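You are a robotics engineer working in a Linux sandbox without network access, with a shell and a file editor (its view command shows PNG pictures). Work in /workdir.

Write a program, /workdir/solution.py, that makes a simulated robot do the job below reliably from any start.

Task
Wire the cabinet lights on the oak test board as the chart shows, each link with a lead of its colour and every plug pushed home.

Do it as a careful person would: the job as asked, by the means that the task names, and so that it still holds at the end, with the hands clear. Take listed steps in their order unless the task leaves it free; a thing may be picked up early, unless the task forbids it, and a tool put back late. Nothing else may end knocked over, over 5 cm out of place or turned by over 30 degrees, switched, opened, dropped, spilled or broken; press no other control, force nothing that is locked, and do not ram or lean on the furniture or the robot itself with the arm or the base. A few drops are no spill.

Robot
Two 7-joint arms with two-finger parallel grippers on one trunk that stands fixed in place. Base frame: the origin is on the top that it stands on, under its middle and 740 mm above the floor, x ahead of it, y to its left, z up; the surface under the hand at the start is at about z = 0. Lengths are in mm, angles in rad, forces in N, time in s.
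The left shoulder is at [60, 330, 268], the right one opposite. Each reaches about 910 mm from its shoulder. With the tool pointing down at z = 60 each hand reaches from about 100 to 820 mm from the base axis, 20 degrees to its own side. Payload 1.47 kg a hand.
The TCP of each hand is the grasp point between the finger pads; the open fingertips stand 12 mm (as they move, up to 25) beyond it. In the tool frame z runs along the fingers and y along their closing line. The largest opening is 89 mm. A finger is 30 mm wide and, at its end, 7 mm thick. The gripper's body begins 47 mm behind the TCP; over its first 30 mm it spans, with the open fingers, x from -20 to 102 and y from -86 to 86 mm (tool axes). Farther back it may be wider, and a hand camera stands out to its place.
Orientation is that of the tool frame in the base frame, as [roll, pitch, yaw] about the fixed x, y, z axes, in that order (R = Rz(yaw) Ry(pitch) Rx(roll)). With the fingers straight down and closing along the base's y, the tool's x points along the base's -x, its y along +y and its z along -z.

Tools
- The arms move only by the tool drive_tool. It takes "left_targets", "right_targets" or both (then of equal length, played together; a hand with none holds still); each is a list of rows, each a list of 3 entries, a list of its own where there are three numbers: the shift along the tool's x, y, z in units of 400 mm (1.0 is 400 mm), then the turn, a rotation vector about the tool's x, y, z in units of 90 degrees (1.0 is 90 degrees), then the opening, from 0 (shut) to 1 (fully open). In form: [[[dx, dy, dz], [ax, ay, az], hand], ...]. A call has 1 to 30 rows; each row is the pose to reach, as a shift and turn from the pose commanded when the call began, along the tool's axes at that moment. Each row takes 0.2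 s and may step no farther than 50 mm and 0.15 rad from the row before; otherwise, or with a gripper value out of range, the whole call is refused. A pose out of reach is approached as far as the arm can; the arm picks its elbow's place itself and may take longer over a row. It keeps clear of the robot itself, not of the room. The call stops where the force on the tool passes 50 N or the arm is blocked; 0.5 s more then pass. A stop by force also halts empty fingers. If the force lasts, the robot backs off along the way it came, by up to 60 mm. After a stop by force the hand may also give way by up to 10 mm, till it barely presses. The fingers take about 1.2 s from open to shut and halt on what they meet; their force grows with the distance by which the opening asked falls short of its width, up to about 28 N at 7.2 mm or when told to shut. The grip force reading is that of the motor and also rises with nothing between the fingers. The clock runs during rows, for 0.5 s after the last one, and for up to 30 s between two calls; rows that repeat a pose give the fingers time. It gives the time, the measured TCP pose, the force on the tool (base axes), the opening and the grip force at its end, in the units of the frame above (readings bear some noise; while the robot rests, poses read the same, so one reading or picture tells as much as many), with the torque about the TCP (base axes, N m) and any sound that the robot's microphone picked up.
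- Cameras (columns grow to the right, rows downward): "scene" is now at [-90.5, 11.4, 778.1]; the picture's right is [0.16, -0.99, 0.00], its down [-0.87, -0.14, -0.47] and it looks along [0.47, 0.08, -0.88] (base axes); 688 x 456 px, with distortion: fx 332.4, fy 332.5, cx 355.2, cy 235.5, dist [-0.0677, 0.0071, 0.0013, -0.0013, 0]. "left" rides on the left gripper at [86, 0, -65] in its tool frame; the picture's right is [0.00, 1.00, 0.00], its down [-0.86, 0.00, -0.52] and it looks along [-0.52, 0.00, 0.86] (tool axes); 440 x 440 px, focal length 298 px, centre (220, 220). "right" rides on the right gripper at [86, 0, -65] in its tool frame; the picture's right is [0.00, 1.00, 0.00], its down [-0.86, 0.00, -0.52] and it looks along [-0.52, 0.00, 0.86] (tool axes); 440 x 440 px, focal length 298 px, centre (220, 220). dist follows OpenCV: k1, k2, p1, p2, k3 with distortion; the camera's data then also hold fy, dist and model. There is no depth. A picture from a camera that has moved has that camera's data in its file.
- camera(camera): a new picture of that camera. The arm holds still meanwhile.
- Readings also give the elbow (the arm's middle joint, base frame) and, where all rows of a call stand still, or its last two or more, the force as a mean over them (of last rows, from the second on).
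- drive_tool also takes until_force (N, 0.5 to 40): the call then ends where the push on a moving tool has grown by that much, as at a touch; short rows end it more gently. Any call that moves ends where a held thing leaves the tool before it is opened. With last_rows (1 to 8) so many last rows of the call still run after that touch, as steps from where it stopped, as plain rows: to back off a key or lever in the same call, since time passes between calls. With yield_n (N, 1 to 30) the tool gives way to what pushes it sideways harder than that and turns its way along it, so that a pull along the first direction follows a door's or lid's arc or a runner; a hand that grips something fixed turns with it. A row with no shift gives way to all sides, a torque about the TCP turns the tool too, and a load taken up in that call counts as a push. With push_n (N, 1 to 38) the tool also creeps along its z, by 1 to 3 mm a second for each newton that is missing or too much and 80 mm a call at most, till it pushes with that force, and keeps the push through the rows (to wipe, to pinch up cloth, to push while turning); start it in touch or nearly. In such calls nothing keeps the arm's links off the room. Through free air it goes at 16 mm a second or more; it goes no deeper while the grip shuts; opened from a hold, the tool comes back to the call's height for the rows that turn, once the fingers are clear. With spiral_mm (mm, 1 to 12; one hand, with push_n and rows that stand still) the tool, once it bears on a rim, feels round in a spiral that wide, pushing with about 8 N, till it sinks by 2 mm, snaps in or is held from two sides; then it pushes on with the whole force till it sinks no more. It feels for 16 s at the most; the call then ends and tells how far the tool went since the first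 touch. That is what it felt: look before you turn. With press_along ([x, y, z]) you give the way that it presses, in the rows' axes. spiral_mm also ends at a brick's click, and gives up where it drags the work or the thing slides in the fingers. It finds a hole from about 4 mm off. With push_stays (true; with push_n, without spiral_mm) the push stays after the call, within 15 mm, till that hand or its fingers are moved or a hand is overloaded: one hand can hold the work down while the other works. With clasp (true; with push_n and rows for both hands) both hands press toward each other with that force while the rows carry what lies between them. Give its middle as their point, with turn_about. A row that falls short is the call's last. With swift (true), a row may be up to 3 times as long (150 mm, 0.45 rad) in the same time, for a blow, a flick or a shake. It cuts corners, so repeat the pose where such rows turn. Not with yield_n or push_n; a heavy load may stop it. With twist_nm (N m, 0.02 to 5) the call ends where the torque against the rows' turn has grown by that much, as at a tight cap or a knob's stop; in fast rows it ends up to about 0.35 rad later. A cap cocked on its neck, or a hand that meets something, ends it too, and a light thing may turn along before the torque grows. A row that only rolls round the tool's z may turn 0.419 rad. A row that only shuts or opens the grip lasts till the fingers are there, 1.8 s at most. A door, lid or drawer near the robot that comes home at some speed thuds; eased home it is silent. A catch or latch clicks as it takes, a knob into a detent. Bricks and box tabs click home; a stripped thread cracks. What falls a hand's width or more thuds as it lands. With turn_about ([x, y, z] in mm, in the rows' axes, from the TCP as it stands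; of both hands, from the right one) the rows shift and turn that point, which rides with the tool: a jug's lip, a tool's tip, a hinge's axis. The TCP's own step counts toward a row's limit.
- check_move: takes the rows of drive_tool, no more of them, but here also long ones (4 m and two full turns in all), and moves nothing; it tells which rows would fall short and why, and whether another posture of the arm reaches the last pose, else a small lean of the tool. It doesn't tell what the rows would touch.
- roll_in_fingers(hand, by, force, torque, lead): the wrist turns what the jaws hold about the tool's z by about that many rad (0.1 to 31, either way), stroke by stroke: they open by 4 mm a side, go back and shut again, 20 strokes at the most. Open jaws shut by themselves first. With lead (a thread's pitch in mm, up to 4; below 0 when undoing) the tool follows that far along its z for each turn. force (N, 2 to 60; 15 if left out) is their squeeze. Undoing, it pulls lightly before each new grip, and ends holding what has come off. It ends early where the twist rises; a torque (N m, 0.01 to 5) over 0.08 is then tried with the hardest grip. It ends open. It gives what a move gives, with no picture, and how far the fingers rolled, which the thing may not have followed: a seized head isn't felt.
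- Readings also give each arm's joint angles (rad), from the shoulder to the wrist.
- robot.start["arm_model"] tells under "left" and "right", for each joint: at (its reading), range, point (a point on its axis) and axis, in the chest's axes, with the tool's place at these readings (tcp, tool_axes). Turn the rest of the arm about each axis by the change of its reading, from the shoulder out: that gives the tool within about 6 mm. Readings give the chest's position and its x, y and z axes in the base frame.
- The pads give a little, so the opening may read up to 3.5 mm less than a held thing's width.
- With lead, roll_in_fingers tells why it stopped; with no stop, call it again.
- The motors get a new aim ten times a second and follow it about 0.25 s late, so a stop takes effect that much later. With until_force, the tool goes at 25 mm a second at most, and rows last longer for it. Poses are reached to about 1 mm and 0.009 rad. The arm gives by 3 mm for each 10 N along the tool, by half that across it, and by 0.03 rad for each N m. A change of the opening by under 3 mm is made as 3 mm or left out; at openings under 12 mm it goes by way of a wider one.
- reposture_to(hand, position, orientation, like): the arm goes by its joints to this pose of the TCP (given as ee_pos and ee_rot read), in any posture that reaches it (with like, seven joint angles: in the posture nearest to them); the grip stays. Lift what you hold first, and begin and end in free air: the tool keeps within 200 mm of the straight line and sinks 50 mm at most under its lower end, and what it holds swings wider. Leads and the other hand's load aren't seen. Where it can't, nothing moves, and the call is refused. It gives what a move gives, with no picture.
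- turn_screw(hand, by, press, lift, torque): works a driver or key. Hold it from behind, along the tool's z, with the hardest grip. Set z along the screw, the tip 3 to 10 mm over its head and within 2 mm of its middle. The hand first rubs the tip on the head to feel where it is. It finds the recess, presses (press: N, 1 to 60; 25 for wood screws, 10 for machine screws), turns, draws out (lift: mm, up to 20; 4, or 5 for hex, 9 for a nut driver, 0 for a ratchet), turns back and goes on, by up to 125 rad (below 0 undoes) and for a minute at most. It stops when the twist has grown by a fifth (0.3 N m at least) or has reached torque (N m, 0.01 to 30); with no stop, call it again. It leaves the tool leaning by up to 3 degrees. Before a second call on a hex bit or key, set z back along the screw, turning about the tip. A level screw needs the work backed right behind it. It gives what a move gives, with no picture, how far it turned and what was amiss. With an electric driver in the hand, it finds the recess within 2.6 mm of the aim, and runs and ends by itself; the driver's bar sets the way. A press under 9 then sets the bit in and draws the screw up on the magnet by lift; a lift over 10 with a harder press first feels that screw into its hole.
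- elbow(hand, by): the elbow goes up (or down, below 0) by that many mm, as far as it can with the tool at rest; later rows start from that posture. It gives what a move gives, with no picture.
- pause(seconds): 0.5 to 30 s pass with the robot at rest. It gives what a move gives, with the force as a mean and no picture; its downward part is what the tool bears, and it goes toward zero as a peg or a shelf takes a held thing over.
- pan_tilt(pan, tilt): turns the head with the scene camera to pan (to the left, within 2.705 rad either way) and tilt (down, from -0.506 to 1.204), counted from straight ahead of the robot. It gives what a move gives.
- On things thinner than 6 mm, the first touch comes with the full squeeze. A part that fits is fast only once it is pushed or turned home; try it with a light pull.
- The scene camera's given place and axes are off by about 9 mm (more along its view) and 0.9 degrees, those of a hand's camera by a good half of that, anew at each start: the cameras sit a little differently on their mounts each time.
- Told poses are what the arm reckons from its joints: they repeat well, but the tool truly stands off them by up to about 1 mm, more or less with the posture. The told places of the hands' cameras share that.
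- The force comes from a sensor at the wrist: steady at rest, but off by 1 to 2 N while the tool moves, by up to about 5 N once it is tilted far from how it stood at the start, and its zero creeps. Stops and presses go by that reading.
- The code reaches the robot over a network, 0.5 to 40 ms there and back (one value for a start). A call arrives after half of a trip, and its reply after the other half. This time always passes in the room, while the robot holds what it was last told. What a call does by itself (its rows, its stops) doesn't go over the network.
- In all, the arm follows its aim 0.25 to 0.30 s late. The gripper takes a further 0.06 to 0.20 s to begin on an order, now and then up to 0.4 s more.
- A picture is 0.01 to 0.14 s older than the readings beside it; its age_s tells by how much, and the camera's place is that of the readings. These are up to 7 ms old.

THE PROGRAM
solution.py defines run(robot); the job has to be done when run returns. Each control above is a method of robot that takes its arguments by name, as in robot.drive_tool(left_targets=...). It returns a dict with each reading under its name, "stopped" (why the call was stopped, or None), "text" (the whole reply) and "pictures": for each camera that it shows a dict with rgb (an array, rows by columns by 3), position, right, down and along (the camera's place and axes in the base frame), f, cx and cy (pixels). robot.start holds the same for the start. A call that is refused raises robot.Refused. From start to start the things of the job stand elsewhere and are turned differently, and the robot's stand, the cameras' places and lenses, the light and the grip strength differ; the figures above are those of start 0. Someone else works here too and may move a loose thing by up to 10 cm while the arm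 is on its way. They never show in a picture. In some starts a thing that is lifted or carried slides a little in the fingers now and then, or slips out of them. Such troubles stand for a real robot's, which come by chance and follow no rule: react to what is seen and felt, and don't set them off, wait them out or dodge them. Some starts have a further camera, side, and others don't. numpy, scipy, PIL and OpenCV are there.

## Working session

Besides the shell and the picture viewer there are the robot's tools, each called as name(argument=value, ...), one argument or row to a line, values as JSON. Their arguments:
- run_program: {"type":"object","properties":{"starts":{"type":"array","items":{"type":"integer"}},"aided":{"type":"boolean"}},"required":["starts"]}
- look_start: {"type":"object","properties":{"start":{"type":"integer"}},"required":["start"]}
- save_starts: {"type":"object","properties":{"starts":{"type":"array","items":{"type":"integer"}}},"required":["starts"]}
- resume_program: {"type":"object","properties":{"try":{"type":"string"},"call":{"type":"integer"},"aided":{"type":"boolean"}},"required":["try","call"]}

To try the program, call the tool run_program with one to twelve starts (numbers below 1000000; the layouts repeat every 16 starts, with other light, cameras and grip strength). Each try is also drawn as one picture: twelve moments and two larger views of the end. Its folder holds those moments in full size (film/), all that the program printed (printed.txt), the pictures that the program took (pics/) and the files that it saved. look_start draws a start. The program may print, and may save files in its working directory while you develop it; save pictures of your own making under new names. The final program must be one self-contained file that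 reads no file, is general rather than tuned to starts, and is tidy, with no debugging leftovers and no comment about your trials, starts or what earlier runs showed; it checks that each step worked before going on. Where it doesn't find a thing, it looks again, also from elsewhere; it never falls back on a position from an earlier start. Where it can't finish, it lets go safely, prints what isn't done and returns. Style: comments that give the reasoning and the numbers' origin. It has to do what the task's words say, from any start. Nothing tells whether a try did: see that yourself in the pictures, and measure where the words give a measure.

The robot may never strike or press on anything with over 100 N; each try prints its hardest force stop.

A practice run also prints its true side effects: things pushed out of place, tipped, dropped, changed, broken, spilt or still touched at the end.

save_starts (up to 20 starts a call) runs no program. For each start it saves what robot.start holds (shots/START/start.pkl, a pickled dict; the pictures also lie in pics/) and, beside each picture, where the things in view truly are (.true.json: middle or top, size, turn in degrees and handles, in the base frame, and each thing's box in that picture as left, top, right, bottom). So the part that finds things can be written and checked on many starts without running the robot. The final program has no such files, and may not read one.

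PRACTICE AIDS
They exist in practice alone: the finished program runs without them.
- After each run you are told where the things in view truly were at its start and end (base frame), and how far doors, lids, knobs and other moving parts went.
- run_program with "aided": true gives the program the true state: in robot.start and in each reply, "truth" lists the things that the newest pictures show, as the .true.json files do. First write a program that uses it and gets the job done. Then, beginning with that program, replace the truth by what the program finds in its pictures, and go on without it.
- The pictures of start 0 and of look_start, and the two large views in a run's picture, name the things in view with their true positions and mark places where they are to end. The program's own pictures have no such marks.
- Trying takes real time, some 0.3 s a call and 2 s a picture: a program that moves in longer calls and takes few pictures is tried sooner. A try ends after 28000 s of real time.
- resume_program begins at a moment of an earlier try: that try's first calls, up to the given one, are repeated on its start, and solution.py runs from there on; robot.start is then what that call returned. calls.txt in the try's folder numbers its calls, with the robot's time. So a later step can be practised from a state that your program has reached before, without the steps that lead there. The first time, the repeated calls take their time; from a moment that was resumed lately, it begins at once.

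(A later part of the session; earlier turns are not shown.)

```bash
cd /workdir && cat src/p6_job.py
```

```text
# ---------------------------------------------------------------------------
# The job
# ---------------------------------------------------------------------------

HOVER_Z = 115.0       # the TCP's height for a close look: the fingers hide nothing near the plug
CARRY_Z = 80.0        # the fingertips clear the plugs that are in by 12 mm
SURVEY_Z, SURVEY_TILT = 340.0, 0.2        # a picture then spans 560 by 400 mm of the table
HANDS_APART = 320.0   # two grippers side by side take 172 mm, and one may be turned or draw a plug aside
OVER_CORD = 4.7       # fingertips this high pass over a cord and still reach below a plug's axis
PLUG_WIDTHS = 9.5, 14.0                   # what the opening reads on a 13 mm body: the pads give
MOST_STEPS, MOST_UNTANGLING_MOVES = 50, 12          # twelve plugs, and room for setbacks
# Joint angles with the elbow up. A hand sees the sockets only with its camera
# at the back, near an end of its last joint's range; it works with the camera
# in front, in the middle of that range.
CAMERA_BACK = (1.0, -0.5, -0.7, 2.2, -0.4, 1.5, -2.6)
CAMERA_FRONT = (0.3, -0.8, 0.0, 2.4, 0.0, 1.4, 0.3)


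class Job:
    def __init__(self, robot):
        self.arms = Arms(robot)
        self.hands = self.arms.hands
        self.board, self.ends, self.views = None, [], []
        self.failed_grips = []
        self.untangled = {}       # for two leads: how their plugs lay when nothing was left to undo
        self.untangling_moves = 0

    @property
    def plugged(self):
        return [end.socket for end in self.ends if end.socket]

    # -- Looking ------------------------------------------------------------

    def look_from(self, places, axes):
        """A picture from each hand, the left one at the first place."""
        for hand in self.hands:
            hand.asked = Hand.WIDEST
        self.arms.travel({hand: [(np.array(place), axes)] * 2 for hand, place in zip(self.hands, places)})
        if min(hand.opening for hand in self.hands) < Hand.WIDEST - 3:
            self.arms.set_fingers(self.hands, Hand.WIDEST)
        return [hand.look() for hand in self.hands]

    def calibrate(self):
        """Fit both cameras' mounts, with light wood behind the black fingers."""
        for x, y in ((260.0, 330.0), (230.0, 220.0), (280.0, 400.0)):
            poses = {hand: (np.array([x, hand.side * y, 250.0]), tool_axes(np.pi, 0.3)) for hand in self.hands}
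            for hand in self.hands:
                if hand.joints[6] > 0:
                    hand.take_posture(*poses[hand], CAMERA_BACK)
            self.arms.travel({hand: [pose] for hand, pose in poses.items()})
            shots = {hand: [] for hand in self.hands}
            for opening in (27.0, 53.0, Hand.WIDEST):
                self.arms.set_fingers(self.hands, opening)
                for hand in self.hands:
                    shots[hand].append((hand.picture(), hand.opening))
            if min([hand.calibrate(shots[hand]) for hand in self.hands]) > 0.7:
                return

    def locate_board(self):
        """Find the board from high up, then let each hand sight its sockets from near."""
        views = []
        for x, y, spread in ((383, 0, 230), (420, 0, 160), (330, 120, 170), (330, -120, 170)):
            views += self.look_from([(x, y + spread, 320.0), (x, y - spread, 320.0)], tool_axes(np.pi, 0.3))
            board = find_board(views)
            if board and self.sight_sockets(board):
                return
        raise Setback("the board wasn't found")

    def sight_sockets(self, board):
        stops = [self.look_from([at_height(board.point(-45.0, v), 95.0) for v in pair],
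                                tool_axes(board.yaw + np.pi, -0.3))
                 for pair in ((20.0, -350.0), (175.0, -173.0), (336.0, -40.0))]
        # The two arms reckon the same place up to 3 mm apart, so each keeps its own.
        self.board = fit_board(sum(stops, []), board, 18.0, 3.5)
        for hand, views in zip(self.hands, zip(*stops)):
            hand.board = self.board and fit_board(views, self.board, 4.0, 2.5)
        return all(hand.board for hand in self.hands)

    def straighten(self, hand, place, axes):
        """Take an arm to a pose by its joints, if its elbow or wrist has wandered off.

        Straight moves would swing such an elbow far out, and a wall may be there.
        """
        if (np.abs(hand.joints - CAMERA_FRONT)[[2, 4, 6]] > (0.55, 0.8, 1.5)).any():
            if hand.place[2] < 170.0:         # on this way the tool may sink by 50 mm
                hand.travel((at_height(hand.place[:2], 170.0), hand.axes))
            hand.take_posture(place, axes, CAMERA_FRONT)

    def survey(self):
        """Look over the table, and from further places while a plug or socket isn't seen."""
        self.views, axes = [], tool_axes(0.0, SURVEY_TILT)
        for u, v, spread in ((-156, -10, 225), (-156, 130, 250), (-156, -100, 250), (-120, 0, 165)):
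            places = [at_height(self.board.point(u, v + hand.side * spread), SURVEY_Z) for hand in self.hands]
            for hand, place in sorted(zip(self.hands, places), key=lambda p: p[0].side * p[0].place[1]):
                self.straighten(hand, place, axes)
            self.views += [paint(view, self.board) for view in self.look_from(places, axes)]
            all_seen = self.check_sockets()
            found = {colour: distinct([plug for view in self.views
                                       for plug in find_plugs(view, self.board, colour)])
                     for colour in COLOURS}
            wanted = {colour: sum(c == colour and name not in self.plugged
                                  for name, c in SOCKET_COLOUR.items()) for colour in COLOURS}
            # Two cords side by side can score up to 0.7.
            if all_seen and all(sum(plug.score > 0.75 for plug in found[c]) >= wanted[c] for c in COLOURS):
                break
        for colour in COLOURS:
            ends, plugs = [end for end in self.ends if end.colour == colour], found[colour][:wanted[colour] + 1]
            if ends:
                follow(self.views, ends, plugs)
            elif len(plugs) >= wanted[colour]:
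                self.ends += pair_up(self.views, plugs, wanted[colour])
            else:
                raise Setback(f"a {colour} plug wasn't found")

    def check_sockets(self):
        """Strike off plugs that have left their sockets. Gives whether all were in view."""
        filled = {end: socket_filled(self.views, self.board, end.socket) for end in self.ends if end.socket}
        for end, seen in filled.items():
            if seen is False:
                print(f"The plug has come out of {end.socket}.")
                end.socket = None
        return None not in filled.values()

    def hand_for(self, *places):
        return self.hands[int(np.mean(places, 0)[1] < 0)]

    def go_over(self, hand, pose, places):
        """Take a hand to a pose, and the other out of its way to some places."""
        idle = self.hands[hand is self.hands[0]]
        aside = idle.place
        aside[1] = idle.side * max(idle.side * aside[1], HANDS_APART - min(hand.side * p[1] for p in places))
        self.arms.travel({hand: [pose] * 2, idle: [(aside, idle.axes)]})

    def hover(self, *places):
        """Bring the nearer hand over the first of the places where it is to work."""
        hand = self.hand_for(*places)
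        hand.asked = BODY_OPENING
        u, v = self.board.uv(places[0])
        # 80 mm from the modules, the camera looks down their fronts.
        pose = at_height(self.board.point(min(u - 15.0, -80.0), v), HOVER_Z), tool_axes(self.board.yaw)
        self.go_over(hand, pose, places)
        return hand

    def look_round(self, xy):
        """Near pictures of a place from the right, the left, behind and before it."""
        hand, views = self.hand_for(xy), []
        for dx, dy, tilt in ((30, -90, 0.0), (30, 90, 0.0), (-50, 0, 0.0), (90, 0, -0.2)):
            pose = at_height(xy + [dx, dy], 170.0), tool_axes(0.0, tilt)
            if hand.reaches(pose):
                self.go_over(hand, pose, [pose[0]])
                views.append(paint(hand.look(), self.board))
        return views

    def look_closely(self, hand, end):
        """Place an end's plug anew from near. Gives the picture."""
        view = paint(hand.look(), self.board)
        plug = fit_plug(view, end.colour, end.plug.xy, end.plug.yaw + np.linspace(-0.3, 0.3, 5))
        if plug.score < 0.5:
            raise Setback("the plug isn't where it was")
        end.plug = plug
        return view

    # -- Taking hold --------------------------------------------------------

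    def hindrance(self, views, end, grip, margin=1.0):
        if blocked(self.board, self.ends, grip) or lies_by_plug(self.ends, end, grip):
            return np.inf
        failures = sum(np.linalg.norm(grip.xy - xy) < 8 for xy in self.failed_grips)
        return clutter(views, self.board, self.ends, end, grip, margin) + 300 * failures

    def proper_grips(self, views, end):
        """The grips from which an end's plug can be pushed home, with what speaks against each."""
        grips = {}
        for along, askew in itertools.product((GRIP_AT, GRIP_AT - 3, GRIP_AT - 6), (0, 0.2, -0.2, 0.4, -0.4)):
            grip = body_grip(end.plug, along, askew)
            grips[grip] = (np.inf if grip.backwards
                           else self.hindrance(views, end, grip) + 15 * (GRIP_AT - along) + 300 * abs(askew))
        return grips

    def best_in_reach(self, hand, grips):
        """Of grips with their costs, the cheapest that a hand can make from where it hovers."""
        for grip in sorted(grips, key=grips.get)[:6]:
            if grips[grip] < np.inf and hand.reaches(*[(at_height(grip.xy, z), tool_axes(grip.hand_yaw))
                                                       for z in (CARRY_Z, FINGER_REACH)]):
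                return grip
        return None

    def come_down(self, hand, grip):
        """Set the fingertips down lightly. Gives how high over the table they stand."""
        axes = tool_axes(grip.hand_yaw)
        hand.asked = grip.opening
        hand.travel((at_height(grip.xy, CARRY_Z + 10), axes), (at_height(grip.xy, FINGER_REACH + 21), axes), step=30.0)
        heights = np.r_[np.arange(18.0, 5.0, -3), np.arange(4.5, -4.1, -1.2)]
        hand.feel([(at_height(grip.xy, FINGER_REACH + z), axes) for z in heights], 3.0)
        return hand.place[2] - FINGER_REACH

    def take_plug(self, hand, end, grip):
        """Shut the fingers on a plug's body. Gives the TCP's height over its axis.

        With a cord under a fingertip or caught beside the plug, they take it
        by its upper part instead, just over the cord.
        """
        height = self.come_down(hand, grip)
        if height < 2.0:
            hand.set_fingers(0.0)
            if hand.opening < PLUG_WIDTHS[1]:
                return self.require_plug(hand)
            hand.set_fingers(grip.opening)
        if height < OVER_CORD + 1.0:
            hand.travel((at_height(hand.place[:2], FINGER_REACH + OVER_CORD), hand.axes))
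            hand.set_fingers(0.0)
            if hand.opening < PLUG_WIDTHS[1]:
                return self.require_plug(hand) - 1.0      # it may lie on the cord
        end.pinned = True
        raise Setback("something lies over the plug")

    def require_plug(self, hand):
        if hand.opening < PLUG_WIDTHS[0]:
            raise Setback("the fingers have no plug between them")
        return hand.place[2] - BODY_RADIUS

    def let_go(self, hand, opening=BODY_OPENING):
        hand.set_fingers(opening)
        hand.travel((at_height(hand.place[:2], HOVER_Z), hand.axes), step=25.0)

    # -- Making room --------------------------------------------------------

    def slack(self, end, grip, xy):
        """How much cord is to spare towards the other end, with this grip at a place."""
        rest = CORD_LENGTH + SLEEVE_END + grip.along
        return rest - np.linalg.norm(xy - end.other.plug.point(-SLEEVE_END)) - 2 * SOCKET_Z

    def free_spot(self, hand, end, grip):
        """A free patch of the table near the hand, for the plug in it."""
        yaw = self.board.yaw if not grip.backwards else grip.yaw - np.sign(grip.yaw) * np.pi / 2
        spots = [Plug(end.colour, self.board.point(u, self.board.uv(hand.place)[1] + dv), yaw)
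                 for u in (-70.0, -90.0, -115.0, -140.0, -170.0, -200.0) for dv in np.arange(-90.0, 91, 15)]

        def cost(spot):
            crowd = min(self.hindrance(self.views, end, body_grip(spot), 7.0), 2000)
            taut = max(-self.slack(end, grip, spot.point(grip.along)), 0)
            return crowd + 20 * taut + 0.7 * np.linalg.norm(spot.xy - hand.place[:2])

        return min(spots, key=cost)

    def lay_down(self, hand, end, grip, spot, z):
        """Carry the plug in the hand to a spot at the height z, and lay it there."""
        xy, axes = spot.point(grip.along), tool_axes(spot.yaw + np.pi * grip.backwards)
        end.plug = spot
        hand.draw((at_height(hand.place[:2], z), hand.axes), (at_height(xy, z), axes),
                  (at_height(xy, FINGER_REACH + 12), axes))
        hand.feel([(at_height(xy, FINGER_REACH + h), axes) for h in np.arange(10.0, -0.1, -2)], 3.0)
        self.let_go(hand, grip.opening)

    def pull_clear(self, hand, end, views):
        """Draw a plug out from where it can't be gripped, by its tail or its cord."""
        plug = end.plug
        grips = [body_grip(plug, along) for along in (-18.0, -23.0)] + cord_grips(plug, end.cord)
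        grip = self.best_in_reach(hand, {grip: 3 * self.hindrance(views, end, grip) - 0.5 * grip.along
                                         for grip in grips})
        if grip is None:
            raise Setback("there is no room to take the lead anywhere")
        self.failed_grips.append(grip.xy)
        rigid = grip.along > -SLEEVE_END - FINGER_HALF + 3
        if self.come_down(hand, grip) > (OVER_CORD + 1.0 if rigid else 2.0):
            raise Setback("the fingers came down on something")
        hand.set_fingers(0.0)
        if hand.opening < 1.5 or hand.opening > (PLUG_WIDTHS[1] if rigid else 2 * CORD_RADIUS + 0.5):
            raise Setback("the fingers haven't the lead alone")
        back = -heading(grip.yaw)[0]
        pulls = np.arange(10.0, 40.0 if rigid else 70.0 + 15 * min(end.setbacks, 3), 5)
        pulls = [pull for pull in pulls if self.slack(end, grip, grip.xy + pull * back) > 0
                 and not blocked(self.board, self.ends, Grip(grip.xy + pull * back, grip.yaw, grip.opening, 0))]
        shift = max(pulls, default=0.0) * back
        start, axes = hand.place, hand.axes
        end.pinned = False
        hand.draw((start + [0, 0, 5.0], axes), (start + np.r_[shift, 5.0], axes))
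        plug.xy = plug.xy + shift
        if rigid:
            self.lay_down(hand, end, grip, self.free_spot(hand, end, grip), FINGER_REACH + 21)
        else:
            self.let_go(hand, grip.opening)

    def untangling_move(self, wiring):
        """An end and a spot for it, if two loose leads are hooked or on the wrong sides of each other."""
        loose = [end for end in leads_of(self.ends) if not end.socket and not end.other.socket]
        for a, b in itertools.combinations(loose, 2):
            plugs = np.array([end.plug.xy for end in (a, a.other, b, b.other)])
            known = np.abs(plugs - self.untangled.get((a, b), np.inf)).max() < 20.0
            if known or not touching(a, b) or self.untangling_moves >= MOST_UNTANGLING_MOVES:
                continue
            near = np.argsort(distance_to_course(a.cord, b.cord))[:12]
            views = self.look_round((a.cord[near].min(0) + a.cord[near].max(0)) / 2)
            move = len(views) > 1 and unweave(a, b, crossings(cord_profile(views, a), cord_profile(views, b)), wiring)
            if move:
                self.untangling_moves += 1
                end, over = move
                return swing(self.board, self.ends, end,
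                             [(other.leg(), -np.sign(gap(end.leg(), other.leg()))) for other in over])
            self.untangled[a, b] = plugs
        return None

    # -- Plugging in --------------------------------------------------------

    def move_plug(self, end, socket, spot):
        """Take an end's plug to its socket, or to a spot on the table if one is given."""
        hand = self.hover(end.plug.xy, spot.xy if spot else self.board.socket(socket))
        views = [self.look_closely(hand, end)] + self.views
        grip = None if end.pinned else self.best_in_reach(hand, self.proper_grips(views, end))
        if grip is None:
            self.pull_clear(hand, end, views)
            return
        over_axis = self.take_plug(hand, end, grip)
        if spot:
            # Beside its plugged partner it goes low, not to snare cords; else high, to clear other plugs.
            end.parked = bool(end.other.socket)
            self.lay_down(hand, end, grip, spot, FINGER_REACH + 21 if end.parked else CARRY_Z)
            return
        self.carry(hand, end, socket, grip, over_axis)
        if not self.push_home(hand, socket, grip):
            self.draw_back(hand, end, grip)
            raise Setback("the plug didn't snap in")
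        end.socket = socket
        end.plug = Plug(end.colour, self.board.point(-BODY_HALF, SOCKET_V[socket]), self.board.yaw)
        self.let_go(hand)

    def carry(self, hand, end, socket, grip, over_axis):
        """Bring the pin 8 mm before its socket, by a low way in front of the plugs that are in."""
        board, v = hand.board, SOCKET_V[socket]
        axes = tool_axes(board.yaw)
        touch = grip.along - BODY_HALF - PIN_LENGTH[end.colour]
        u, v_here = board.uv(hand.place)
        try:
            hand.draw((at_height(hand.place[:2], CARRY_Z), hand.axes),
                      (at_height(board.point(min(u, -70.0), v_here + np.clip(v - v_here, -20, 20)), CARRY_Z), hand.axes),
                      (at_height(board.point(-70.0, v), CARRY_Z), axes),
                      (at_height(board.point(touch - 8, v), SOCKET_Z + over_axis), axes))
        finally:
            end.plug = Plug(end.colour, hand.place[:2], board.yaw)
        self.require_plug(hand)

    def push_home(self, hand, socket, grip):
        """Feel the pin to the module, find the hole and push. Gives whether it snapped in."""
        board, v = hand.board, SOCKET_V[socket]
        axes, z = tool_axes(board.yaw), hand.place[2]
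        seated, home = self.arms.seated, grip.along - BODY_HALF
        hand.feel([(at_height(board.point(u, v), z), axes)
                   for u in np.arange(board.uv(hand.place)[0] + 1.2, home + 2, 1.2)], 3.0)
        hand.push(25.0, spiral_mm=5.0)
        if self.arms.seated <= seated and board.uv(hand.place)[0] > home - 8:
            hand.push(35.0)       # the pin is in its hole, but stiff
        return self.arms.seated > seated

    def draw_back(self, hand, end, grip):
        """Draw the plug in the hand straight out from a module, and lay it on the table."""
        end.socket = None
        hand.travel((hand.place - np.r_[25 * hand.board.into, 0], hand.axes), step=5.0)
        hand.draw((at_height(hand.board.point(-75.0, hand.board.uv(hand.place)[1]), CARRY_Z), hand.axes))
        self.lay_down(hand, end, grip, self.free_spot(hand, end, grip), CARRY_Z)

    # -- Checking -----------------------------------------------------------

    def take_in_socket(self, end):
        """Grip a plug that is in, far enough back for it to go in by 10 mm more."""
        hand = self.hover(end.plug.xy)
        grip = body_grip(Plug(end.colour, hand.board.point(-BODY_HALF, SOCKET_V[end.socket]), hand.board.yaw), -14.0)
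        axes = tool_axes(grip.yaw)
        hand.travel((at_height(grip.xy, CARRY_Z), axes))
        if hand.feel(hand.course([(at_height(grip.xy, SOCKET_Z + FINGER_REACH - BODY_RADIUS), axes)], 5.0), 4.0):
            raise Setback("the fingers came down on something")
        hand.set_fingers(0.0)
        self.require_plug(hand)
        return hand, grip

    def press_home(self):
        """A plug was heard to pop but still stands in its socket: press them till one snaps."""
        for end in self.ends:
            if self.arms.seated < len(self.plugged):
                hand, _ = self.take_in_socket(end)
                hand.push(30.0)
                self.let_go(hand)
        self.arms.seated = len(self.plugged)

    def joined_as_thought(self):
        """Trace the cords between the sockets, and where in doubt again from near."""
        for colour in COLOURS:
            ends = [end for end in self.ends if end.colour == colour]
            if retrace(self.views, ends):
                near = self.look_round(np.vstack([end.cord for end in ends]).mean(0))
                for a, b, cord in retrace(near + self.views, ends):
                    a.join(b, cord)
        wiring = best_wiring(self.board, self.ends)
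        return all(end.socket == wiring[end] for end in self.ends)

    # -- The whole ----------------------------------------------------------

    def step(self):
        """Look over the table and do the next thing. Gives whether all is done."""
        self.survey()
        if len(self.plugged) == len(SOCKET_V):
            if self.arms.seated < len(self.plugged):
                self.press_home()
                return False
            if self.joined_as_thought():
                return True
        wiring = best_wiring(self.board, self.ends)
        for end in self.ends:
            if end.socket not in (None, wiring[end]):
                print(f"The wrong lead is in {end.socket}.")
                hand, grip = self.take_in_socket(end)
                self.draw_back(hand, end, grip)
                return False
        hindered = {end: min(min(self.proper_grips(self.views, end).values()) / 800 + end.pinned, 0.6)
                    for end in self.ends if not end.socket}
        end, spot = self.untangling_move(wiring) or next_move(self.board, self.ends, wiring, hindered)
        try:
            self.move_plug(end, wiring[end], spot)
        except Setback as setback:
            end.setbacks += 1
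            raise Setback(f"{wiring[end]}: {setback}")
        return False

    def clear_hands(self):
        """Put down what a hand holds, in front of the board, and lift the hands."""
        for hand in self.hands:
            if hand.asked == 0.0 and hand.opening > 1.5:
                u, v = self.board.uv(hand.place)
                xy = self.board.point(min(u, -65.0), v)
                hand.feel(hand.course([(at_height(xy, z), hand.axes) for z in (hand.place[2], FINGER_REACH)], 5.0), 5.0)
            if hand.place[2] < HOVER_Z - 5:
                self.let_go(hand, max(BODY_OPENING, min(hand.opening + 6, Hand.WIDEST)))

    def work(self):
        for _ in range(MOST_STEPS):
            try:
                if self.hands[1].board is None:
                    self.calibrate()
                    self.locate_board()
                if self.step():
                    print("All links are plugged as the chart shows.")
                    return
            except Setback as setback:
                print(f"Setback: {setback}.")
                with contextlib.suppress(Setback):
                    self.clear_hands()
        print("Not done. Sockets still empty:", ", ".join(sorted(set(SOCKET_V) - set(self.plugged))) or "none")


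def run(robot):
    Job(robot).work()
```

```bash
cd /workdir && cat src/p1_base.py src/p2_board.py
```

```text
import contextlib
import itertools

import cv2
import numpy as np
from scipy.ndimage import gaussian_filter1d, map_coordinates, maximum_filter
from scipy.optimize import least_squares, minimize
from scipy.spatial.transform import Rotation

# ---------------------------------------------------------------------------
# The job and the things (lengths in mm, angles in rad, forces in N)
# ---------------------------------------------------------------------------

# The chart's rows: socket, colour of the lead, socket.
CHART = (
    ("SENSOR OUT", "yellow", "DIMMER SENSOR"),
    ("DRIVER OUT", "red", "DIMMER IN"),
    ("DIMMER OUT", "red", "SPLITTER IN"),
    ("SPLITTER 1", "black", "HOB IN"),
    ("SPLITTER 2", "black", "SINK IN"),
    ("SPLITTER 3", "black", "WINDOW IN"),
)
COLOURS = ("yellow", "red", "black")

# The board's own frame: u leads from the modules' common front into them, v
# along the board to the left. These sizes were triangulated in close pictures.
SOCKET_V = {
    "SENSOR OUT": 404.0, "DRIVER OUT": 269.0, "DIMMER SENSOR": 175.0,
    "DIMMER IN": 129.0, "DIMMER OUT": 83.0, "HOB IN": 0.0, "SPLITTER IN": -85.0,
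    "SPLITTER 1": -129.0, "SPLITTER 2": -173.0, "SPLITTER 3": -217.0,
    "WINDOW IN": -304.0, "SINK IN": -405.0,
}
SOCKET_COLOUR = {name: colour for a, colour, b in CHART for name in (a, b)}
SOCKET_Z = 36.0
DIMMER_V, SPLITTER_V, BOARD_V = (60.0, 198.0), (-242.0, -62.0), (-455.0, 448.0)
BOARD_TOP, MODULE_TOP, MODULE_DEPTH = 18.0, 58.0, 64.0
BOARD_LIP = 4.0                   # the oak stands out so far before the modules

# A plug: tapered sleeve, round body, pin. Its place is the middle of its body.
BODY_RADIUS = 6.5
BODY_HALF = 14.0
SLEEVE_END = 24.0                 # the cord begins so far behind the middle
PIN_LENGTH = {"yellow": 14.0, "red": 10.0, "black": 14.0}
PIN_RADIUS = {"yellow": 1.75, "red": 2.75, "black": 1.75}
CORD_RADIUS = 2.0
CORD_LENGTH = 390.0               # from sleeve to sleeve


# ---------------------------------------------------------------------------
# Small geometry
# ---------------------------------------------------------------------------

def heading(yaw):
    """Level unit vectors along a yaw and to the left of it."""
    c, s = np.cos(yaw), np.sin(yaw)
    return np.array([c, s]), np.array([-s, c])


def wrap(angle):
    return (angle + np.pi) % (2 * np.pi) - np.pi


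def at_height(xy, z):
    xy = np.asarray(xy, float)
    return np.concatenate([xy, np.broadcast_to(z, xy.shape[:-1])[..., None]], -1)


def tool_axes(yaw=0.0, tilt=0.0):
    """Fingers down and the camera towards the yaw; a tilt swings the fingertips that way too."""
    return Rotation.from_euler("ZYX", [yaw, -tilt, np.pi]).as_matrix()


def fingertip(opening):
    """How far the fingertips stand beyond the TCP: they swing on 55 mm links."""
    return np.sqrt(55.0 ** 2 - (opening / 2 - 9.0) ** 2) - 30.0


def distance_to_course(points, course):
    """How far each point is from a line of straight pieces."""
    start, run = course[:-1], np.diff(course, axis=0)
    offset = np.asarray(points)[..., None, :] - start
    share = np.clip((offset * run).sum(-1) / np.maximum((run ** 2).sum(-1), 1e-6), 0, 1)
    return np.linalg.norm(offset - share[..., None] * run, axis=-1).min(-1)


def sample(image, uv):
    """Bilinear look-up at (column, row) positions; 0 outside the image."""
    return map_coordinates(image, [uv[..., 1], uv[..., 0]], order=1)


# ---------------------------------------------------------------------------
# The hand cameras
# ---------------------------------------------------------------------------

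# The nominal mount in the tool frame, from the robot's description.
MOUNT_PLACE = np.array([86.0, 0.0, -65.0])
MOUNT_AXES = (Rotation.from_euler("y", -0.5435).as_matrix()
              @ np.array([[0.0, -1, 0], [1, 0, 0], [0, 0, 1]]))

# Straight stretches of a finger's outline: from, to, outward, number of points.
# In tool axes, y counted from the pad's face and z from the fingertip.
FINGER_EDGES = (
    ((16.1, 3.0, -1.7), (16.1, 6.0, -1.7), (0, 0, 1), 4),
    ((16.1, 7.0, -4.5), (16.1, 7.0, -16.5), (0, 1, 0), 8),
    ((9.5, 0.2, -0.45), (-10.5, 0.2, -0.45), (0, -1, 0), 10),
    ((-14.5, 0.2, -7.5), (-14.5, 0.2, -35.5), (0, -1, 0), 12),
)
# Boxes that hold a finger and its links, in the same measure: x, y, z ranges.
FINGER_BOXES = (
    ((-17, 17), (-1, 8), (-45, 1)),
    ((-16, 16), (0, 14), (-50, -17)),
    ((-18, 18), (3, 26), (-75, -38)),
    ((-18, 18), (10, 60), (-75, -52)),
)


def on_finger(points, opening, side):
    return (points + [0, opening / 2, fingertip(opening)]) * [1, side, 1]


class View:
    """A picture with its camera's place and axes in some frame."""

    def __init__(self, rgb, place, axes, lens):
        self.rgb = np.asarray(rgb, np.float32)
        self.place, self.axes, self.lens = place, axes, lens
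        self.free = np.ones(self.rgb.shape[:2], np.float32)   # 0 on the fingers

    def project(self, points):
        f, cx, cy = self.lens
        q = (np.asarray(points, float) - self.place) @ self.axes
        return q[..., :2] / np.maximum(q[..., 2:], 1.0) * f + [cx - 0.5, cy - 0.5]

    def look_up(self, points):
        """Colours at a grid of points, and whether each is in free view."""
        uv = self.project(points).astype(np.float32)
        rgb = cv2.remap(self.rgb, uv, None, cv2.INTER_LINEAR, borderMode=cv2.BORDER_REPLICATE)
        return rgb, cv2.remap(self.free, uv, None, cv2.INTER_LINEAR) > 0.99

    def at_level(self, points, z):
        """Where the lines of sight through these points meet the height z."""
        way = np.asarray(points, float) - self.place
        return (self.place + way * (z - self.place[2]) / way[..., 2:])[..., :2]


def mount_pose(error):
    """The camera in the tool frame, given its shift and turn off the nominal."""
    return MOUNT_PLACE + error[:3], MOUNT_AXES @ Rotation.from_rotvec(error[3:6]).as_matrix()


def finger_outline(opening, error, lens):
    """Pixels along both fingers' outlines, with their outward normals."""
    points, ahead, outside = [], [], []
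    for side, (a, b, out, count) in itertools.product((1, -1), FINGER_EDGES):
        line = np.linspace(a, b, count)
        points.append(on_finger(line, opening, side))
        ahead.append(on_finger(line + 0.01 * np.subtract(b, a), opening, side))
        outside.append(on_finger(line + 0.1 * np.array(out), opening, side))
    view = View(np.zeros((1, 1, 3)), *mount_pose(error), lens)
    p, q, o = (view.project(np.vstack(v)) for v in (points, ahead, outside))
    normal = (q - p)[:, ::-1] * [1, -1]
    normal *= np.sign(((o - p) * normal).sum(1))[:, None]
    return p, normal / np.linalg.norm(normal, axis=1)[:, None]


def fit_mount(shots, lens):
    """Find how a hand camera really sits, from its black fingers' outlines.

    shots holds (rgb, opening) pairs. Gives the mount's error (shift, turn, and
    by how many pixels blur eats into the fingers) and the share of the outline
    that agrees with it.
    """
    shots = [(np.asarray(rgb, np.float32).max(2), opening) for rgb, opening in shots]

    # A shift of up to 20 mm first, by the brightness step across the outline.
    steps = np.arange(-20.0, 20.1)
    shifts = np.array(list(itertools.product(steps, steps, steps[::4]))) @ MOUNT_AXES.T
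    contrast = np.zeros(len(shifts))
    for grey, opening in shots:
        soft = cv2.GaussianBlur(np.minimum(grey, 90), (0, 0), 1.5)
        points = np.vstack([on_finger(np.linspace(a, b, n // 2), opening, side)
                            for side in (1, -1) for a, b, _, n in FINGER_EDGES])
        normal = finger_outline(opening, np.zeros(6), lens)[1][::2]
        uv = View(grey, MOUNT_PLACE, MOUNT_AXES, lens).project(points - shifts[:, None])
        contrast += (sample(soft, uv + 3 * normal) - sample(soft, uv - 3 * normal)).sum(1)
    error = np.r_[shifts[contrast.argmax()], np.zeros(4)]

    def misfit(e, seen):
        off = []
        for (_, opening), (edge, sharp) in zip(shots, seen):
            p, normal = finger_outline(opening, e, lens)
            off.append((((edge - p) * normal).sum(1) + e[6])[sharp])
        return np.concatenate(off + [e[:3] / 10, e[3:6] / 0.01, e[6:]])

    for reach in (6, 3, 2):
        across = np.arange(-reach - 4, reach + 4.1, 0.25)
        seen = []
        for grey, opening in shots:
            p, normal = finger_outline(opening, error, lens)
            profile = sample(grey, p[:, None] + normal[:, None] * across[:, None])
            rise = gaussian_filter1d(profile, 4, axis=1, order=1)
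            rise = (rise * (np.roll(profile, 12, 1) < 70))[:, 16:-16]
            seen.append((p + normal * across[16:-16][rise.argmax(1), None], rise.max(1) > 1.5))
        error = least_squares(misfit, error, args=(seen,), loss="soft_l1", f_scale=0.4).x
    agreeing = (np.abs(misfit(error, seen)[:-7]) < 1.0).sum()
    return error, agreeing / sum(len(edge) for edge, _ in seen)


def finger_mask(opening, error, lens, shape):
    """1 where the picture is free of the hand's own fingers."""
    free = np.ones(shape, np.float32)
    view = View(np.zeros((1, 1, 3)), *mount_pose(error), lens)
    for side, box in itertools.product((1, -1), FINGER_BOXES):
        corners = on_finger(np.array(list(itertools.product(*box)), float), opening, side)
        cv2.fillConvexPoly(free, cv2.convexHull(view.project(corners).round().astype(np.int32)), 0)
    return cv2.erode(free, np.ones((3, 3)))


# ---------------------------------------------------------------------------
# Finding the board and its sockets
# ---------------------------------------------------------------------------

class Board:
    """The board's place: the origin of its frame in the base frame, and its yaw."""

    def __init__(self, origin, yaw):
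        self.origin, self.yaw = np.asarray(origin, float), float(yaw)
        self.into, self.along = heading(self.yaw)

    def point(self, u, v):
        return self.origin + np.multiply.outer(u, self.into) + np.multiply.outer(v, self.along)

    def uv(self, xy):
        offset = np.asarray(xy)[..., :2] - self.origin
        return offset @ self.into, offset @ self.along

    def socket(self, name):
        return self.point(0.0, SOCKET_V[name])

    def covers(self, xy, margin=0.0):
        """Whether points lie on the board or behind it."""
        u, v = self.uv(xy)
        return (u > -BOARD_LIP - margin) & (v > BOARD_V[0] - margin) & (v < BOARD_V[1] + margin)


def find_board(views):
    """Place the board by its blue dimmer and green splitter; None if not seen.

    The chart shows the same colours, but never as two such blocks in a row
    with bare oak before them.
    """
    probes = []
    for view in views:
        r, g, b = np.moveaxis(cv2.GaussianBlur(view.rgb, (0, 0), 1.5), 2, 0)
        light = r + g + b + 30
        blue = np.clip((b - r) / light / 0.12, 0, 1) * (b > g)
        green = np.clip((g - np.maximum(r, b)) / light / 0.08, 0, 1)
        for tint, (v0, v1) in ((blue, DIMMER_V), (green, SPLITTER_V)):
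            run = np.linspace(v0 + 5, v1 - 5, 10)
            inside = ([(u, v, MODULE_TOP) for u in (6, 25, MODULE_DEPTH - 5) for v in run]
                      + [(0, v, BOARD_TOP + 8) for v in run])
            outside = ([(u, v, z) for u, z in ((-BOARD_LIP, 8), (-25, 0)) for v in run]
                       + [(u, v, MODULE_TOP) for u in (5, 20, 35, 50) for v in (v0 - 9, v1 + 9)]
                       + [(0, v, z) for z in (28, 38, 48) for v in (v0 - 6, v1 + 6)])
            probes.append((view, tint * view.free, np.array(inside), np.array(outside)))

    def fit(origins, yaw):
        """The share of the two blocks that is seen in its colour, 0 to 1."""
        into, along = heading(yaw)
        shares = []
        for view, tint, *groups in probes:
            within, around = (
                sample(tint, view.project(at_height(
                    origins[:, None] + g[:, :1] * into + g[:, 1:2] * along, g[:, 2]))).mean(1)
                for g in groups)
            shares.append(within - around)
        return np.reshape(shares, (len(views), 2, -1)).max(0).mean(0)

    origins = np.array(list(itertools.product(np.arange(380.0, 660, 9), np.arange(-260.0, 260, 9))))
    tries = [(fit(origins, yaw), yaw) for yaw in np.arange(-0.3, 0.31, 0.05)]
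    shares, yaw = max(tries, key=lambda t: t[0].max())
    first = np.r_[origins[shares.argmax()], yaw * 200]
    best = minimize(lambda p: -fit(p[None, :2], p[2] / 200)[0], first, method="Nelder-Mead",
                    options={"initial_simplex": first + np.vstack([np.zeros(3), 5 * np.eye(3)])})
    return Board(best.x[:2], best.x[2] / 200) if -best.fun > 0.5 else None


def find_socket(view, board, name, reach):
    """Places on the table's plan where a socket may be, within reach of the board's; best first.

    It shows as a black hole with something lighter all round it: its metal rim.
    """
    step, hole = 0.25, PIN_RADIUS[SOCKET_COLOUR[name]]
    half = int((reach + 5) / step)
    dz, dv = np.mgrid[-half:half + 1, -half:half + 1] * step
    face = at_height(board.point(0 * dv, SOCKET_V[name] + dv), SOCKET_Z + dz)
    rgb, free = view.look_up(face)
    grey = np.sqrt(rgb.mean(2) + 4)
    ky, kx = np.mgrid[-18:19, -18:19] * step
    radius, sector = np.hypot(kx, ky), np.floor(np.arctan2(ky, kx) / (np.pi / 3)) % 6

    def mean_over(mask):
        return cv2.filter2D(grey, -1, (mask / mask.sum()).astype(np.float32))

    rim = np.array([mean_over((np.abs(radius - hole - 0.8) < 0.4) & (sector == k)) for k in range(6)])
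    score = (rim.min(0) + rim.mean(0)) / 2 - mean_over(radius < hole - 0.3)
    usable = (np.hypot(dv, dz) <= reach) & (cv2.erode(free.astype(np.uint8), np.ones((37, 37))) > 0)
    peaks = np.argwhere(usable & (score > 0.35) & (score == maximum_filter(score, 21)))
    places = []
    for peak in sorted(map(tuple, peaks), key=lambda peak: -score[peak])[:3]:
        weight = np.maximum(score - 0.7 * score[peak], 0) * (np.hypot(dv - dv[peak], dz - dz[peak]) < 2.5)
        places.append(view.at_level(np.average(face.reshape(-1, 3), 0, weight.ravel()), SOCKET_Z))
    return places


def fit_board(views, board, reach, tolerance):
    """Place the board by the sockets in some near views; None if too few agree.

    A letter can pass for a socket, so the place is taken from the two
    sightings that most others agree with, and then fitted to all of those.
    """
    sightings = [(v, *place) for view in views for name, v in SOCKET_V.items()
                 if abs(v - board.uv(view.place)[1]) < 95
                 for place in find_socket(view, board, name, reach)]
    v, seen = np.reshape(sightings, (-1, 3))[:, 0], np.reshape(sightings, (-1, 3))[:, 1:]

    def fit(chosen):
        (along, origin) = np.polyfit(v[chosen], seen[chosen], 1)
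        fitted = Board(origin, np.arctan2(-along[0], along[1]))
        fitted.origin += (seen - fitted.point(0 * v, v))[chosen].mean(0)
        return fitted

    agreeing = max((np.hypot(*(fit([a, b]).point(0 * v, v) - seen).T) < tolerance
                    for a, b in itertools.permutations(range(len(v)), 2) if v[a] - v[b] > 150),
                   key=np.sum, default=np.zeros(0))
    return fit(agreeing) if agreeing.sum() >= 1.5 * len(views) and np.ptp(v[agreeing]) > 250 else None
```

```bash
cd /workdir && cat src/p3_leads.py
```

```text
# ---------------------------------------------------------------------------
# Finding plugs and cords
# ---------------------------------------------------------------------------

def paint(view, board):
    """Give a view its tints: how much of each lead's colour every pixel holds.

    Each pixel is set against the bare wood around it, which takes out the
    light and the camera's cast. Against wood, red plastic keeps its red but
    loses 0.65 of its green, and yellow has 0.6 less blue than green. Black
    keeps a fifth of the light, or in its gleams at least loses the wood's
    warmth; shadows keep more than half of both.
    """
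    height, width = view.free.shape
    f, cx, cy = view.lens
    rows, columns = np.mgrid[:height, :width] + 0.5
    rays = np.stack([(columns - cx) / f, (rows - cy) / f, np.ones_like(rows)], -1) @ view.axes.T
    rays[..., 2] = np.minimum(rays[..., 2], -0.05)
    on_table = (view.free > 0) & ~board.covers(view.at_level(view.place + rays, 0.0), 3.0)
    if on_table.sum() < 500:
        on_table = view.free > 0
    wood = np.where(on_table[..., None], view.rgb, np.median(view.rgb[on_table], 0))
    wood = cv2.resize(wood, None, fx=0.25, fy=0.25, interpolation=cv2.INTER_AREA).astype(np.uint8)
    window = int(80.0 * f / view.place[2] / 4) | 1       # 80 mm: six plugs wide
    wood = cv2.resize(cv2.medianBlur(wood, window), (width, height)).astype(np.float32)
    rgb = cv2.GaussianBlur(view.rgb, (0, 0), 0.6)
    r, g, b = np.moveaxis(rgb / (wood + 1), 2, 0)
    warmth = (rgb[..., 0] - rgb[..., 2]) / np.maximum(wood[..., 0] - wood[..., 2], 25)
    red, yellow = (r - g - 0.05) / 0.55, (g - b - 0.05) / 0.45
    light, coloured = np.maximum(r, g), 2 * np.maximum(red, 0) + 2 * np.maximum(yellow, 0)
    black = np.maximum((0.6 - light) / 0.34, np.minimum((0.47 - warmth) / 0.26, (0.9 - r) / 0.2))
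    # Blur pales a thin black cord, but it still takes half the light off its sides; stains take a quarter.
    thin = (0.75 - light / cv2.morphologyEx(np.clip(light, 0.01, 1), cv2.MORPH_CLOSE, np.ones((9, 9)))) / 0.35

    def tints(gain, dark):
        return {name: np.clip(tint, 0, 1) * view.free
                for name, tint in zip(COLOURS, (gain * yellow, gain * red, np.minimum(dark, 1) - coloured))}

    view.plug_tints, view.tints = tints(1.0, black), tints(1.4, np.maximum(black, thin))
    view.board = board
    return view


def patch(along, across):
    """Points in a plug's own frame, mirrored about its axis."""
    return np.array([(s, side * t) for s in along for t in across for side in (1, -1)], float)


# Where a plug seen from above shows its colour and where it doesn't, with weights.
PLUG_PATTERN = (
    (patch(np.arange(-12, 13, 3), (1.5, 4.0, 5.5)), 1.0),     # body
    (patch(np.arange(-31, -15, 3), (0.7,)), 0.35),            # sleeve and cord
    (patch(np.arange(-12, 13, 3), (8.5, 10.5)), -0.5),        # beside the body
    (patch(np.arange(-28, -17, 3), (5.5, 7.0)), -0.2),        # beside the sleeve
    (patch((16.5, 18.5, 21), (4.0, 6.0)), -0.3),              # beside the pin
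    (patch(np.arange(23, 39, 3), (0.7,)), -0.35),             # the pin's tip and beyond
)
PATTERN_POINTS = np.vstack([points for points, _ in PLUG_PATTERN])
PATTERN_WEIGHTS = np.concatenate([np.full(len(p), w / len(p)) for p, w in PLUG_PATTERN])
PATTERN_BODY = len(PLUG_PATTERN[0][0])


class Plug:
    """A plug lying on the table: its colour, middle and the yaw of its pin."""

    def __init__(self, colour, xy, yaw, score=0.0):
        self.colour, self.xy, self.yaw, self.score = colour, np.asarray(xy, float), wrap(yaw), score

    def point(self, along, across=0.0):
        ahead, left = heading(self.yaw)
        return self.xy + np.multiply.outer(along, ahead) + np.multiply.outer(across, left)


def plug_scores(view, colour, poses):
    """How well a plug at each (x, y, yaw) suits the picture: 1.35 at best."""
    c, s = np.cos(poses[:, 2:]), np.sin(poses[:, 2:])
    along, across = PATTERN_POINTS.T
    xy = np.stack([poses[:, :1] + c * along - s * across, poses[:, 1:2] + s * along + c * across], -1)
    tint = sample(view.plug_tints[colour], view.project(at_height(xy, BODY_RADIUS))) * ~view.board.covers(xy, 5.0)
    # A gap in the body tells more against a plug than a cord beside it does.
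    gap = 1 - tint[:, :PATTERN_BODY].mean(1)
    return tint @ PATTERN_WEIGHTS - gap


def fit_plug(view, colour, xy, yaws):
    """The plug that suits the picture best within some 8 mm of a place."""
    steps = np.arange(-6.0, 6.1, 3)
    poses = np.array(list(itertools.product(xy[0] + steps, xy[1] + steps, yaws)))
    for shift, turn in ((1.5, 0.08), (0.7, 0.04), (0.3, 0.015), (0, 0)):
        scores = plug_scores(view, colour, poses)
        best = poses[scores.argmax()]
        poses = best + np.array(list(itertools.product((-2, -1, 0, 1, 2), repeat=3))) * [shift, shift, turn]
    return Plug(colour, best[:2], best[2], scores.max())


def right_way_round(view, plug):
    """A crowded plug looks much the same from both ends, but only one has a cord behind it."""
    turned = fit_plug(view, plug.colour, plug.xy, plug.yaw + np.pi + np.linspace(-0.3, 0.3, 3))
    return max((plug, turned), key=lambda p: p.score - Trace([view], p, BODY_RADIUS, 60.0).steps[-1][:, 3].min() / 12)


def find_plugs(view, board, colour):
    """All loose plugs of a colour that a picture shows whole."""
    x, y = np.meshgrid(np.arange(60.0, 640, 1.5), np.arange(-640.0, 640, 1.5), indexing="ij")
    grid = np.stack([x, y], -1)
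    tint = sample(view.plug_tints[colour], view.project(at_height(grid, BODY_RADIUS)))
    # Only a plug's body fills a disc 10 mm wide; a cord fills half of it.
    disc = cv2.getStructuringElement(cv2.MORPH_ELLIPSE, (7, 7)).astype(np.float32)
    filled = cv2.GaussianBlur(cv2.filter2D(tint, -1, disc / disc.sum()), (0, 0), 2.5)
    peaks = (filled > 0.55) & (filled == maximum_filter(filled, 7)) & ~board.covers(grid, 4.0)
    plugs = [fit_plug(view, colour, xy, np.arange(-np.pi, np.pi, np.pi / 12)) for xy in grid[peaks]]
    plugs = [right_way_round(view, plug) if 0.3 < plug.score < 1.0 else plug for plug in plugs]
    outline = np.array([-30.0, -14, -14, 14, 14, 26]), np.array([0.0, 9, -9, 9, -9, 0])
    return [plug for plug in plugs if plug.score > 0.3
            and sample(view.free, view.project(at_height(plug.point(*outline), BODY_RADIUS))).min() > 0.9]


def distinct(plugs):
    """The best of each group of sightings that overlap, best first."""
    kept = []
    for plug in sorted(plugs, key=lambda p: -p.score):
        spine = plug.point(np.array([-10.0, 0, 10]))
        if all(np.linalg.norm(spine[:, None] - other.point(np.array([-10.0, 0, 10])), axis=2).min() > 8
               for other in kept):
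            kept.append(plug)
    return kept


def tints_at(views, points):
    """Every colour's tint at some points, each from the nearest view that shows it.

    The last entry is 1 where no view does.
    """
    found = np.zeros((len(COLOURS),) + points.shape[:-1])
    nearest = np.full(points.shape[:-1], np.inf)
    for view in views:
        uv = view.project(points)
        distance = np.linalg.norm(points - view.place, axis=-1)
        better = (sample(view.free, uv) > 0.99) & (distance < nearest)
        nearest[better] = distance[better]
        found[:, better] = [sample(view.tints[colour], uv[better]) for colour in COLOURS]
    return dict(zip(COLOURS + ("unseen",), [*found, np.isinf(nearest) * 1.0]))


def socket_filled(views, board, name):
    """Whether a plug's body stands out of a socket; None if that isn't in view."""
    u, v = np.meshgrid(np.arange(-27.0, -11, 3), np.arange(-4.0, 4.1, 2))
    tints = tints_at(views, at_height(board.point(u, SOCKET_V[name] + v), SOCKET_Z))
    return None if tints["unseen"].mean() > 0.2 else bool(tints[SOCKET_COLOUR[name]].mean() > 0.5)


class Trace:
    """The likeliest ways that a cord takes from a plug, to beyond its middle.

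    A beam search: every step costs for the colour it lacks and for its bend,
    so that a way keeps straight on where cords cross.
    """
    STEP, BEAM = 4.0, 250
    TURNS = np.array([-0.45, -0.3, -0.18, -0.08, 0, 0.08, 0.18, 0.3, 0.45])

    def __init__(self, views, plug, z, length=CORD_LENGTH / 2 + 40):
        ways = np.array([[*plug.point(-SLEEVE_END, t), plug.yaw + np.pi + a, 0.0, 0]
                         for t in (-3, -1.5, 0, 1.5, 3) for a in (-0.1, 0, 0.1)])
        self.steps = [ways]                  # rows of x, y, heading, cost, parent
        for step in range(1, int(length / self.STEP)):
            parent = np.repeat(np.arange(len(ways)), len(self.TURNS))
            turn = np.tile(self.TURNS, len(ways))
            way = ways[parent, 2] + turn
            xy = ways[parent, :2] + self.STEP * heading(way)[0].T
            tints = tints_at(views, at_height(xy, sag(z, step * self.STEP)))
            hidden = np.max([t for name, t in tints.items() if name != plug.colour], 0)
            seen = np.maximum(np.minimum(tints[plug.colour] * 1.9, 1), 0.7 * hidden)
            seen *= ~views[0].board.covers(xy, 3.0)
            cost = ways[parent, 3] + 1 - seen + 6 * turn ** 2
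            order = np.argsort(cost + 6 * (1 - seen))     # ways that are on a cord now stay in the running
            cells = np.round(np.c_[xy / 2.0, wrap(way) / 0.2]) @ [1e6, 1e3, 1]
            keep = order[np.sort(np.unique(cells[order], return_index=True)[1])[:self.BEAM]]
            ways = np.c_[xy, way, cost, parent][keep]
            self.steps.append(ways)

    def path(self, step, index):
        points = []
        for ways in self.steps[step::-1]:
            points.append(ways[index, :2])
            index = int(ways[index, 4])
        return np.array(points[::-1])

    def join(self, other):
        """The cost and the course of the best cord from this plug to another."""
        half = int(CORD_LENGTH / 2 / self.STEP)
        mine, best = self.steps[half], (np.inf,)
        for step in range(half - 8, len(other.steps)):
            theirs = other.steps[step]
            gap = np.linalg.norm(mine[:, None, :2] - theirs[:, :2], axis=2)
            kink = wrap(mine[:, None, 2] - theirs[:, 2] - np.pi)
            cost = (mine[:, None, 3] + theirs[:, 3] + gap / 2 + 6 * kink ** 2
                    + ((step - half) * self.STEP / 15) ** 2)
            best = min(best, (cost.min(), step, *np.unravel_index(cost.argmin(), cost.shape)))
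        cost, step, i, j = best
        return cost, np.vstack([self.path(half, i), other.path(step, j)[::-1]])


def sag(z, run):
    """A cord's height so far behind a plug at height z: it is down within 90 mm."""
    return CORD_RADIUS + (z - CORD_RADIUS) * (1 + np.cos(np.pi * np.minimum(run / 90.0, 1))) / 2


def cord_profile(views, end):
    """A lead from one plug's front to the other's, as (x, y, z) every 4 mm.

    The cord's height is where near views from several sides agree on it, kept
    smooth along the cord by dynamic programming. It is good to about 1 mm.
    """
    course = gaussian_filter1d(end.cord, 1.5, axis=0, mode="nearest")
    run = np.gradient(course, axis=0)
    normal = run[:, ::-1] * [1, -1] / np.maximum(np.linalg.norm(run, axis=1, keepdims=True), 0.1)
    offsets, heights = np.arange(-6.0, 6.1, 0.5), np.arange(-3.0, 16.1, 0.5)
    places = course[:, None] + offsets[:, None] * normal[:, None]
    points = at_height(np.repeat(places[:, :, None], len(heights), 2), heights)
    votes = np.zeros(points.shape[:-1])
    for view in views:
        uv = view.project(points)
        ridge = cv2.GaussianBlur(view.plug_tints[end.colour], (0, 0), 0.6 * CORD_RADIUS * view.lens[0] / view.place[2])
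        votes += sample(ridge, uv) * (sample(view.free, uv).min((1, 2), keepdims=True) > 0.99) / len(views)
    best, trail = votes[0], []
    for vote in votes[1:]:
        aside = best - 0.06 * np.subtract.outer(offsets, offsets)[:, :, None] ** 2
        upward = aside.max(1)[:, None] - 0.09 * np.subtract.outer(heights, heights) ** 2
        trail.append((aside.argmax(1), upward.argmax(2)))
        best = upward.max(2) + vote
    i, j = np.unravel_index(best.argmax(), best.shape)
    cord = [points[-1, i, j]]
    for k in range(len(trail) - 1, -1, -1):
        j = trail[k][1][i, j]
        i = trail[k][0][i, j]
        cord.append(points[k, i, j])
    first, last = (at_height(e.plug.point(np.arange(BODY_HALF, -SLEEVE_END, -Trace.STEP)), BODY_RADIUS)
                   for e in (end, end.other))
    return np.vstack([first, cord[::-1], last[::-1]])


def side_of(points, course):
    """Each point's distance from a course, positive on its left, and the nearest place on it."""
    offset = np.asarray(points)[..., None, :] - course
    nearest = np.linalg.norm(offset, axis=-1).argmin(-1)
    run, offset = np.gradient(course, axis=0)[nearest], points - course[nearest]
    left = run[..., 0] * offset[..., 1] - run[..., 1] * offset[..., 0]
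    return np.sign(left) * distance_to_course(points, course), nearest


def crossings(a, b):
    """Where two leads' profiles cross: the index on each, and whether a is on top.

    Where they touch, pictures show one cord, so the heights are compared just
    before and after. If a leaves on the side that it came from, but the two
    have changed places in height, they are twisted round each other.
    """
    side = side_of(a[:, :2], b[:, :2])[0]
    touching = np.flatnonzero(np.abs(side) < 2 * CORD_RADIUS + 1.5)
    found = []
    for zone in np.split(touching, np.flatnonzero(np.diff(touching) > 2) + 1):
        if len(zone) == 0 or zone[0] == 0 or zone[-1] == len(a) - 1:
            continue
        i = zone[0] - 1, zone[-1] + 1
        j = np.flatnonzero(distance_to_course(b[:, :2], a[i[0]:i[1] + 1, :2]) < 2 * CORD_RADIUS + 1.5)
        j = max(j[0] - 1, 0), min(j[-1] + 1, len(b) - 1)
        a_z, b_z = ([lead[max(k[0] - 3, 0):k[0] + 2, 2].mean(), lead[k[1] - 1:k[1] + 4, 2].mean()]
                    for lead, k in ((a, i), (b, j)))
        if (a[i[1]] - a[i[0]]) @ (b[j[1]] - b[j[0]]) < 0:
            j, b_z = j[::-1], b_z[::-1]
        higher = np.subtract(a_z, b_z)
        if side[i[0]] * side[i[1]] < 0:
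            found.append((np.mean(i), np.mean(j), higher.sum() > 0))
        elif higher.min() < -1.0 and higher.max() > 1.0:
            found += zip(i, j, higher > 0)
    return found
```

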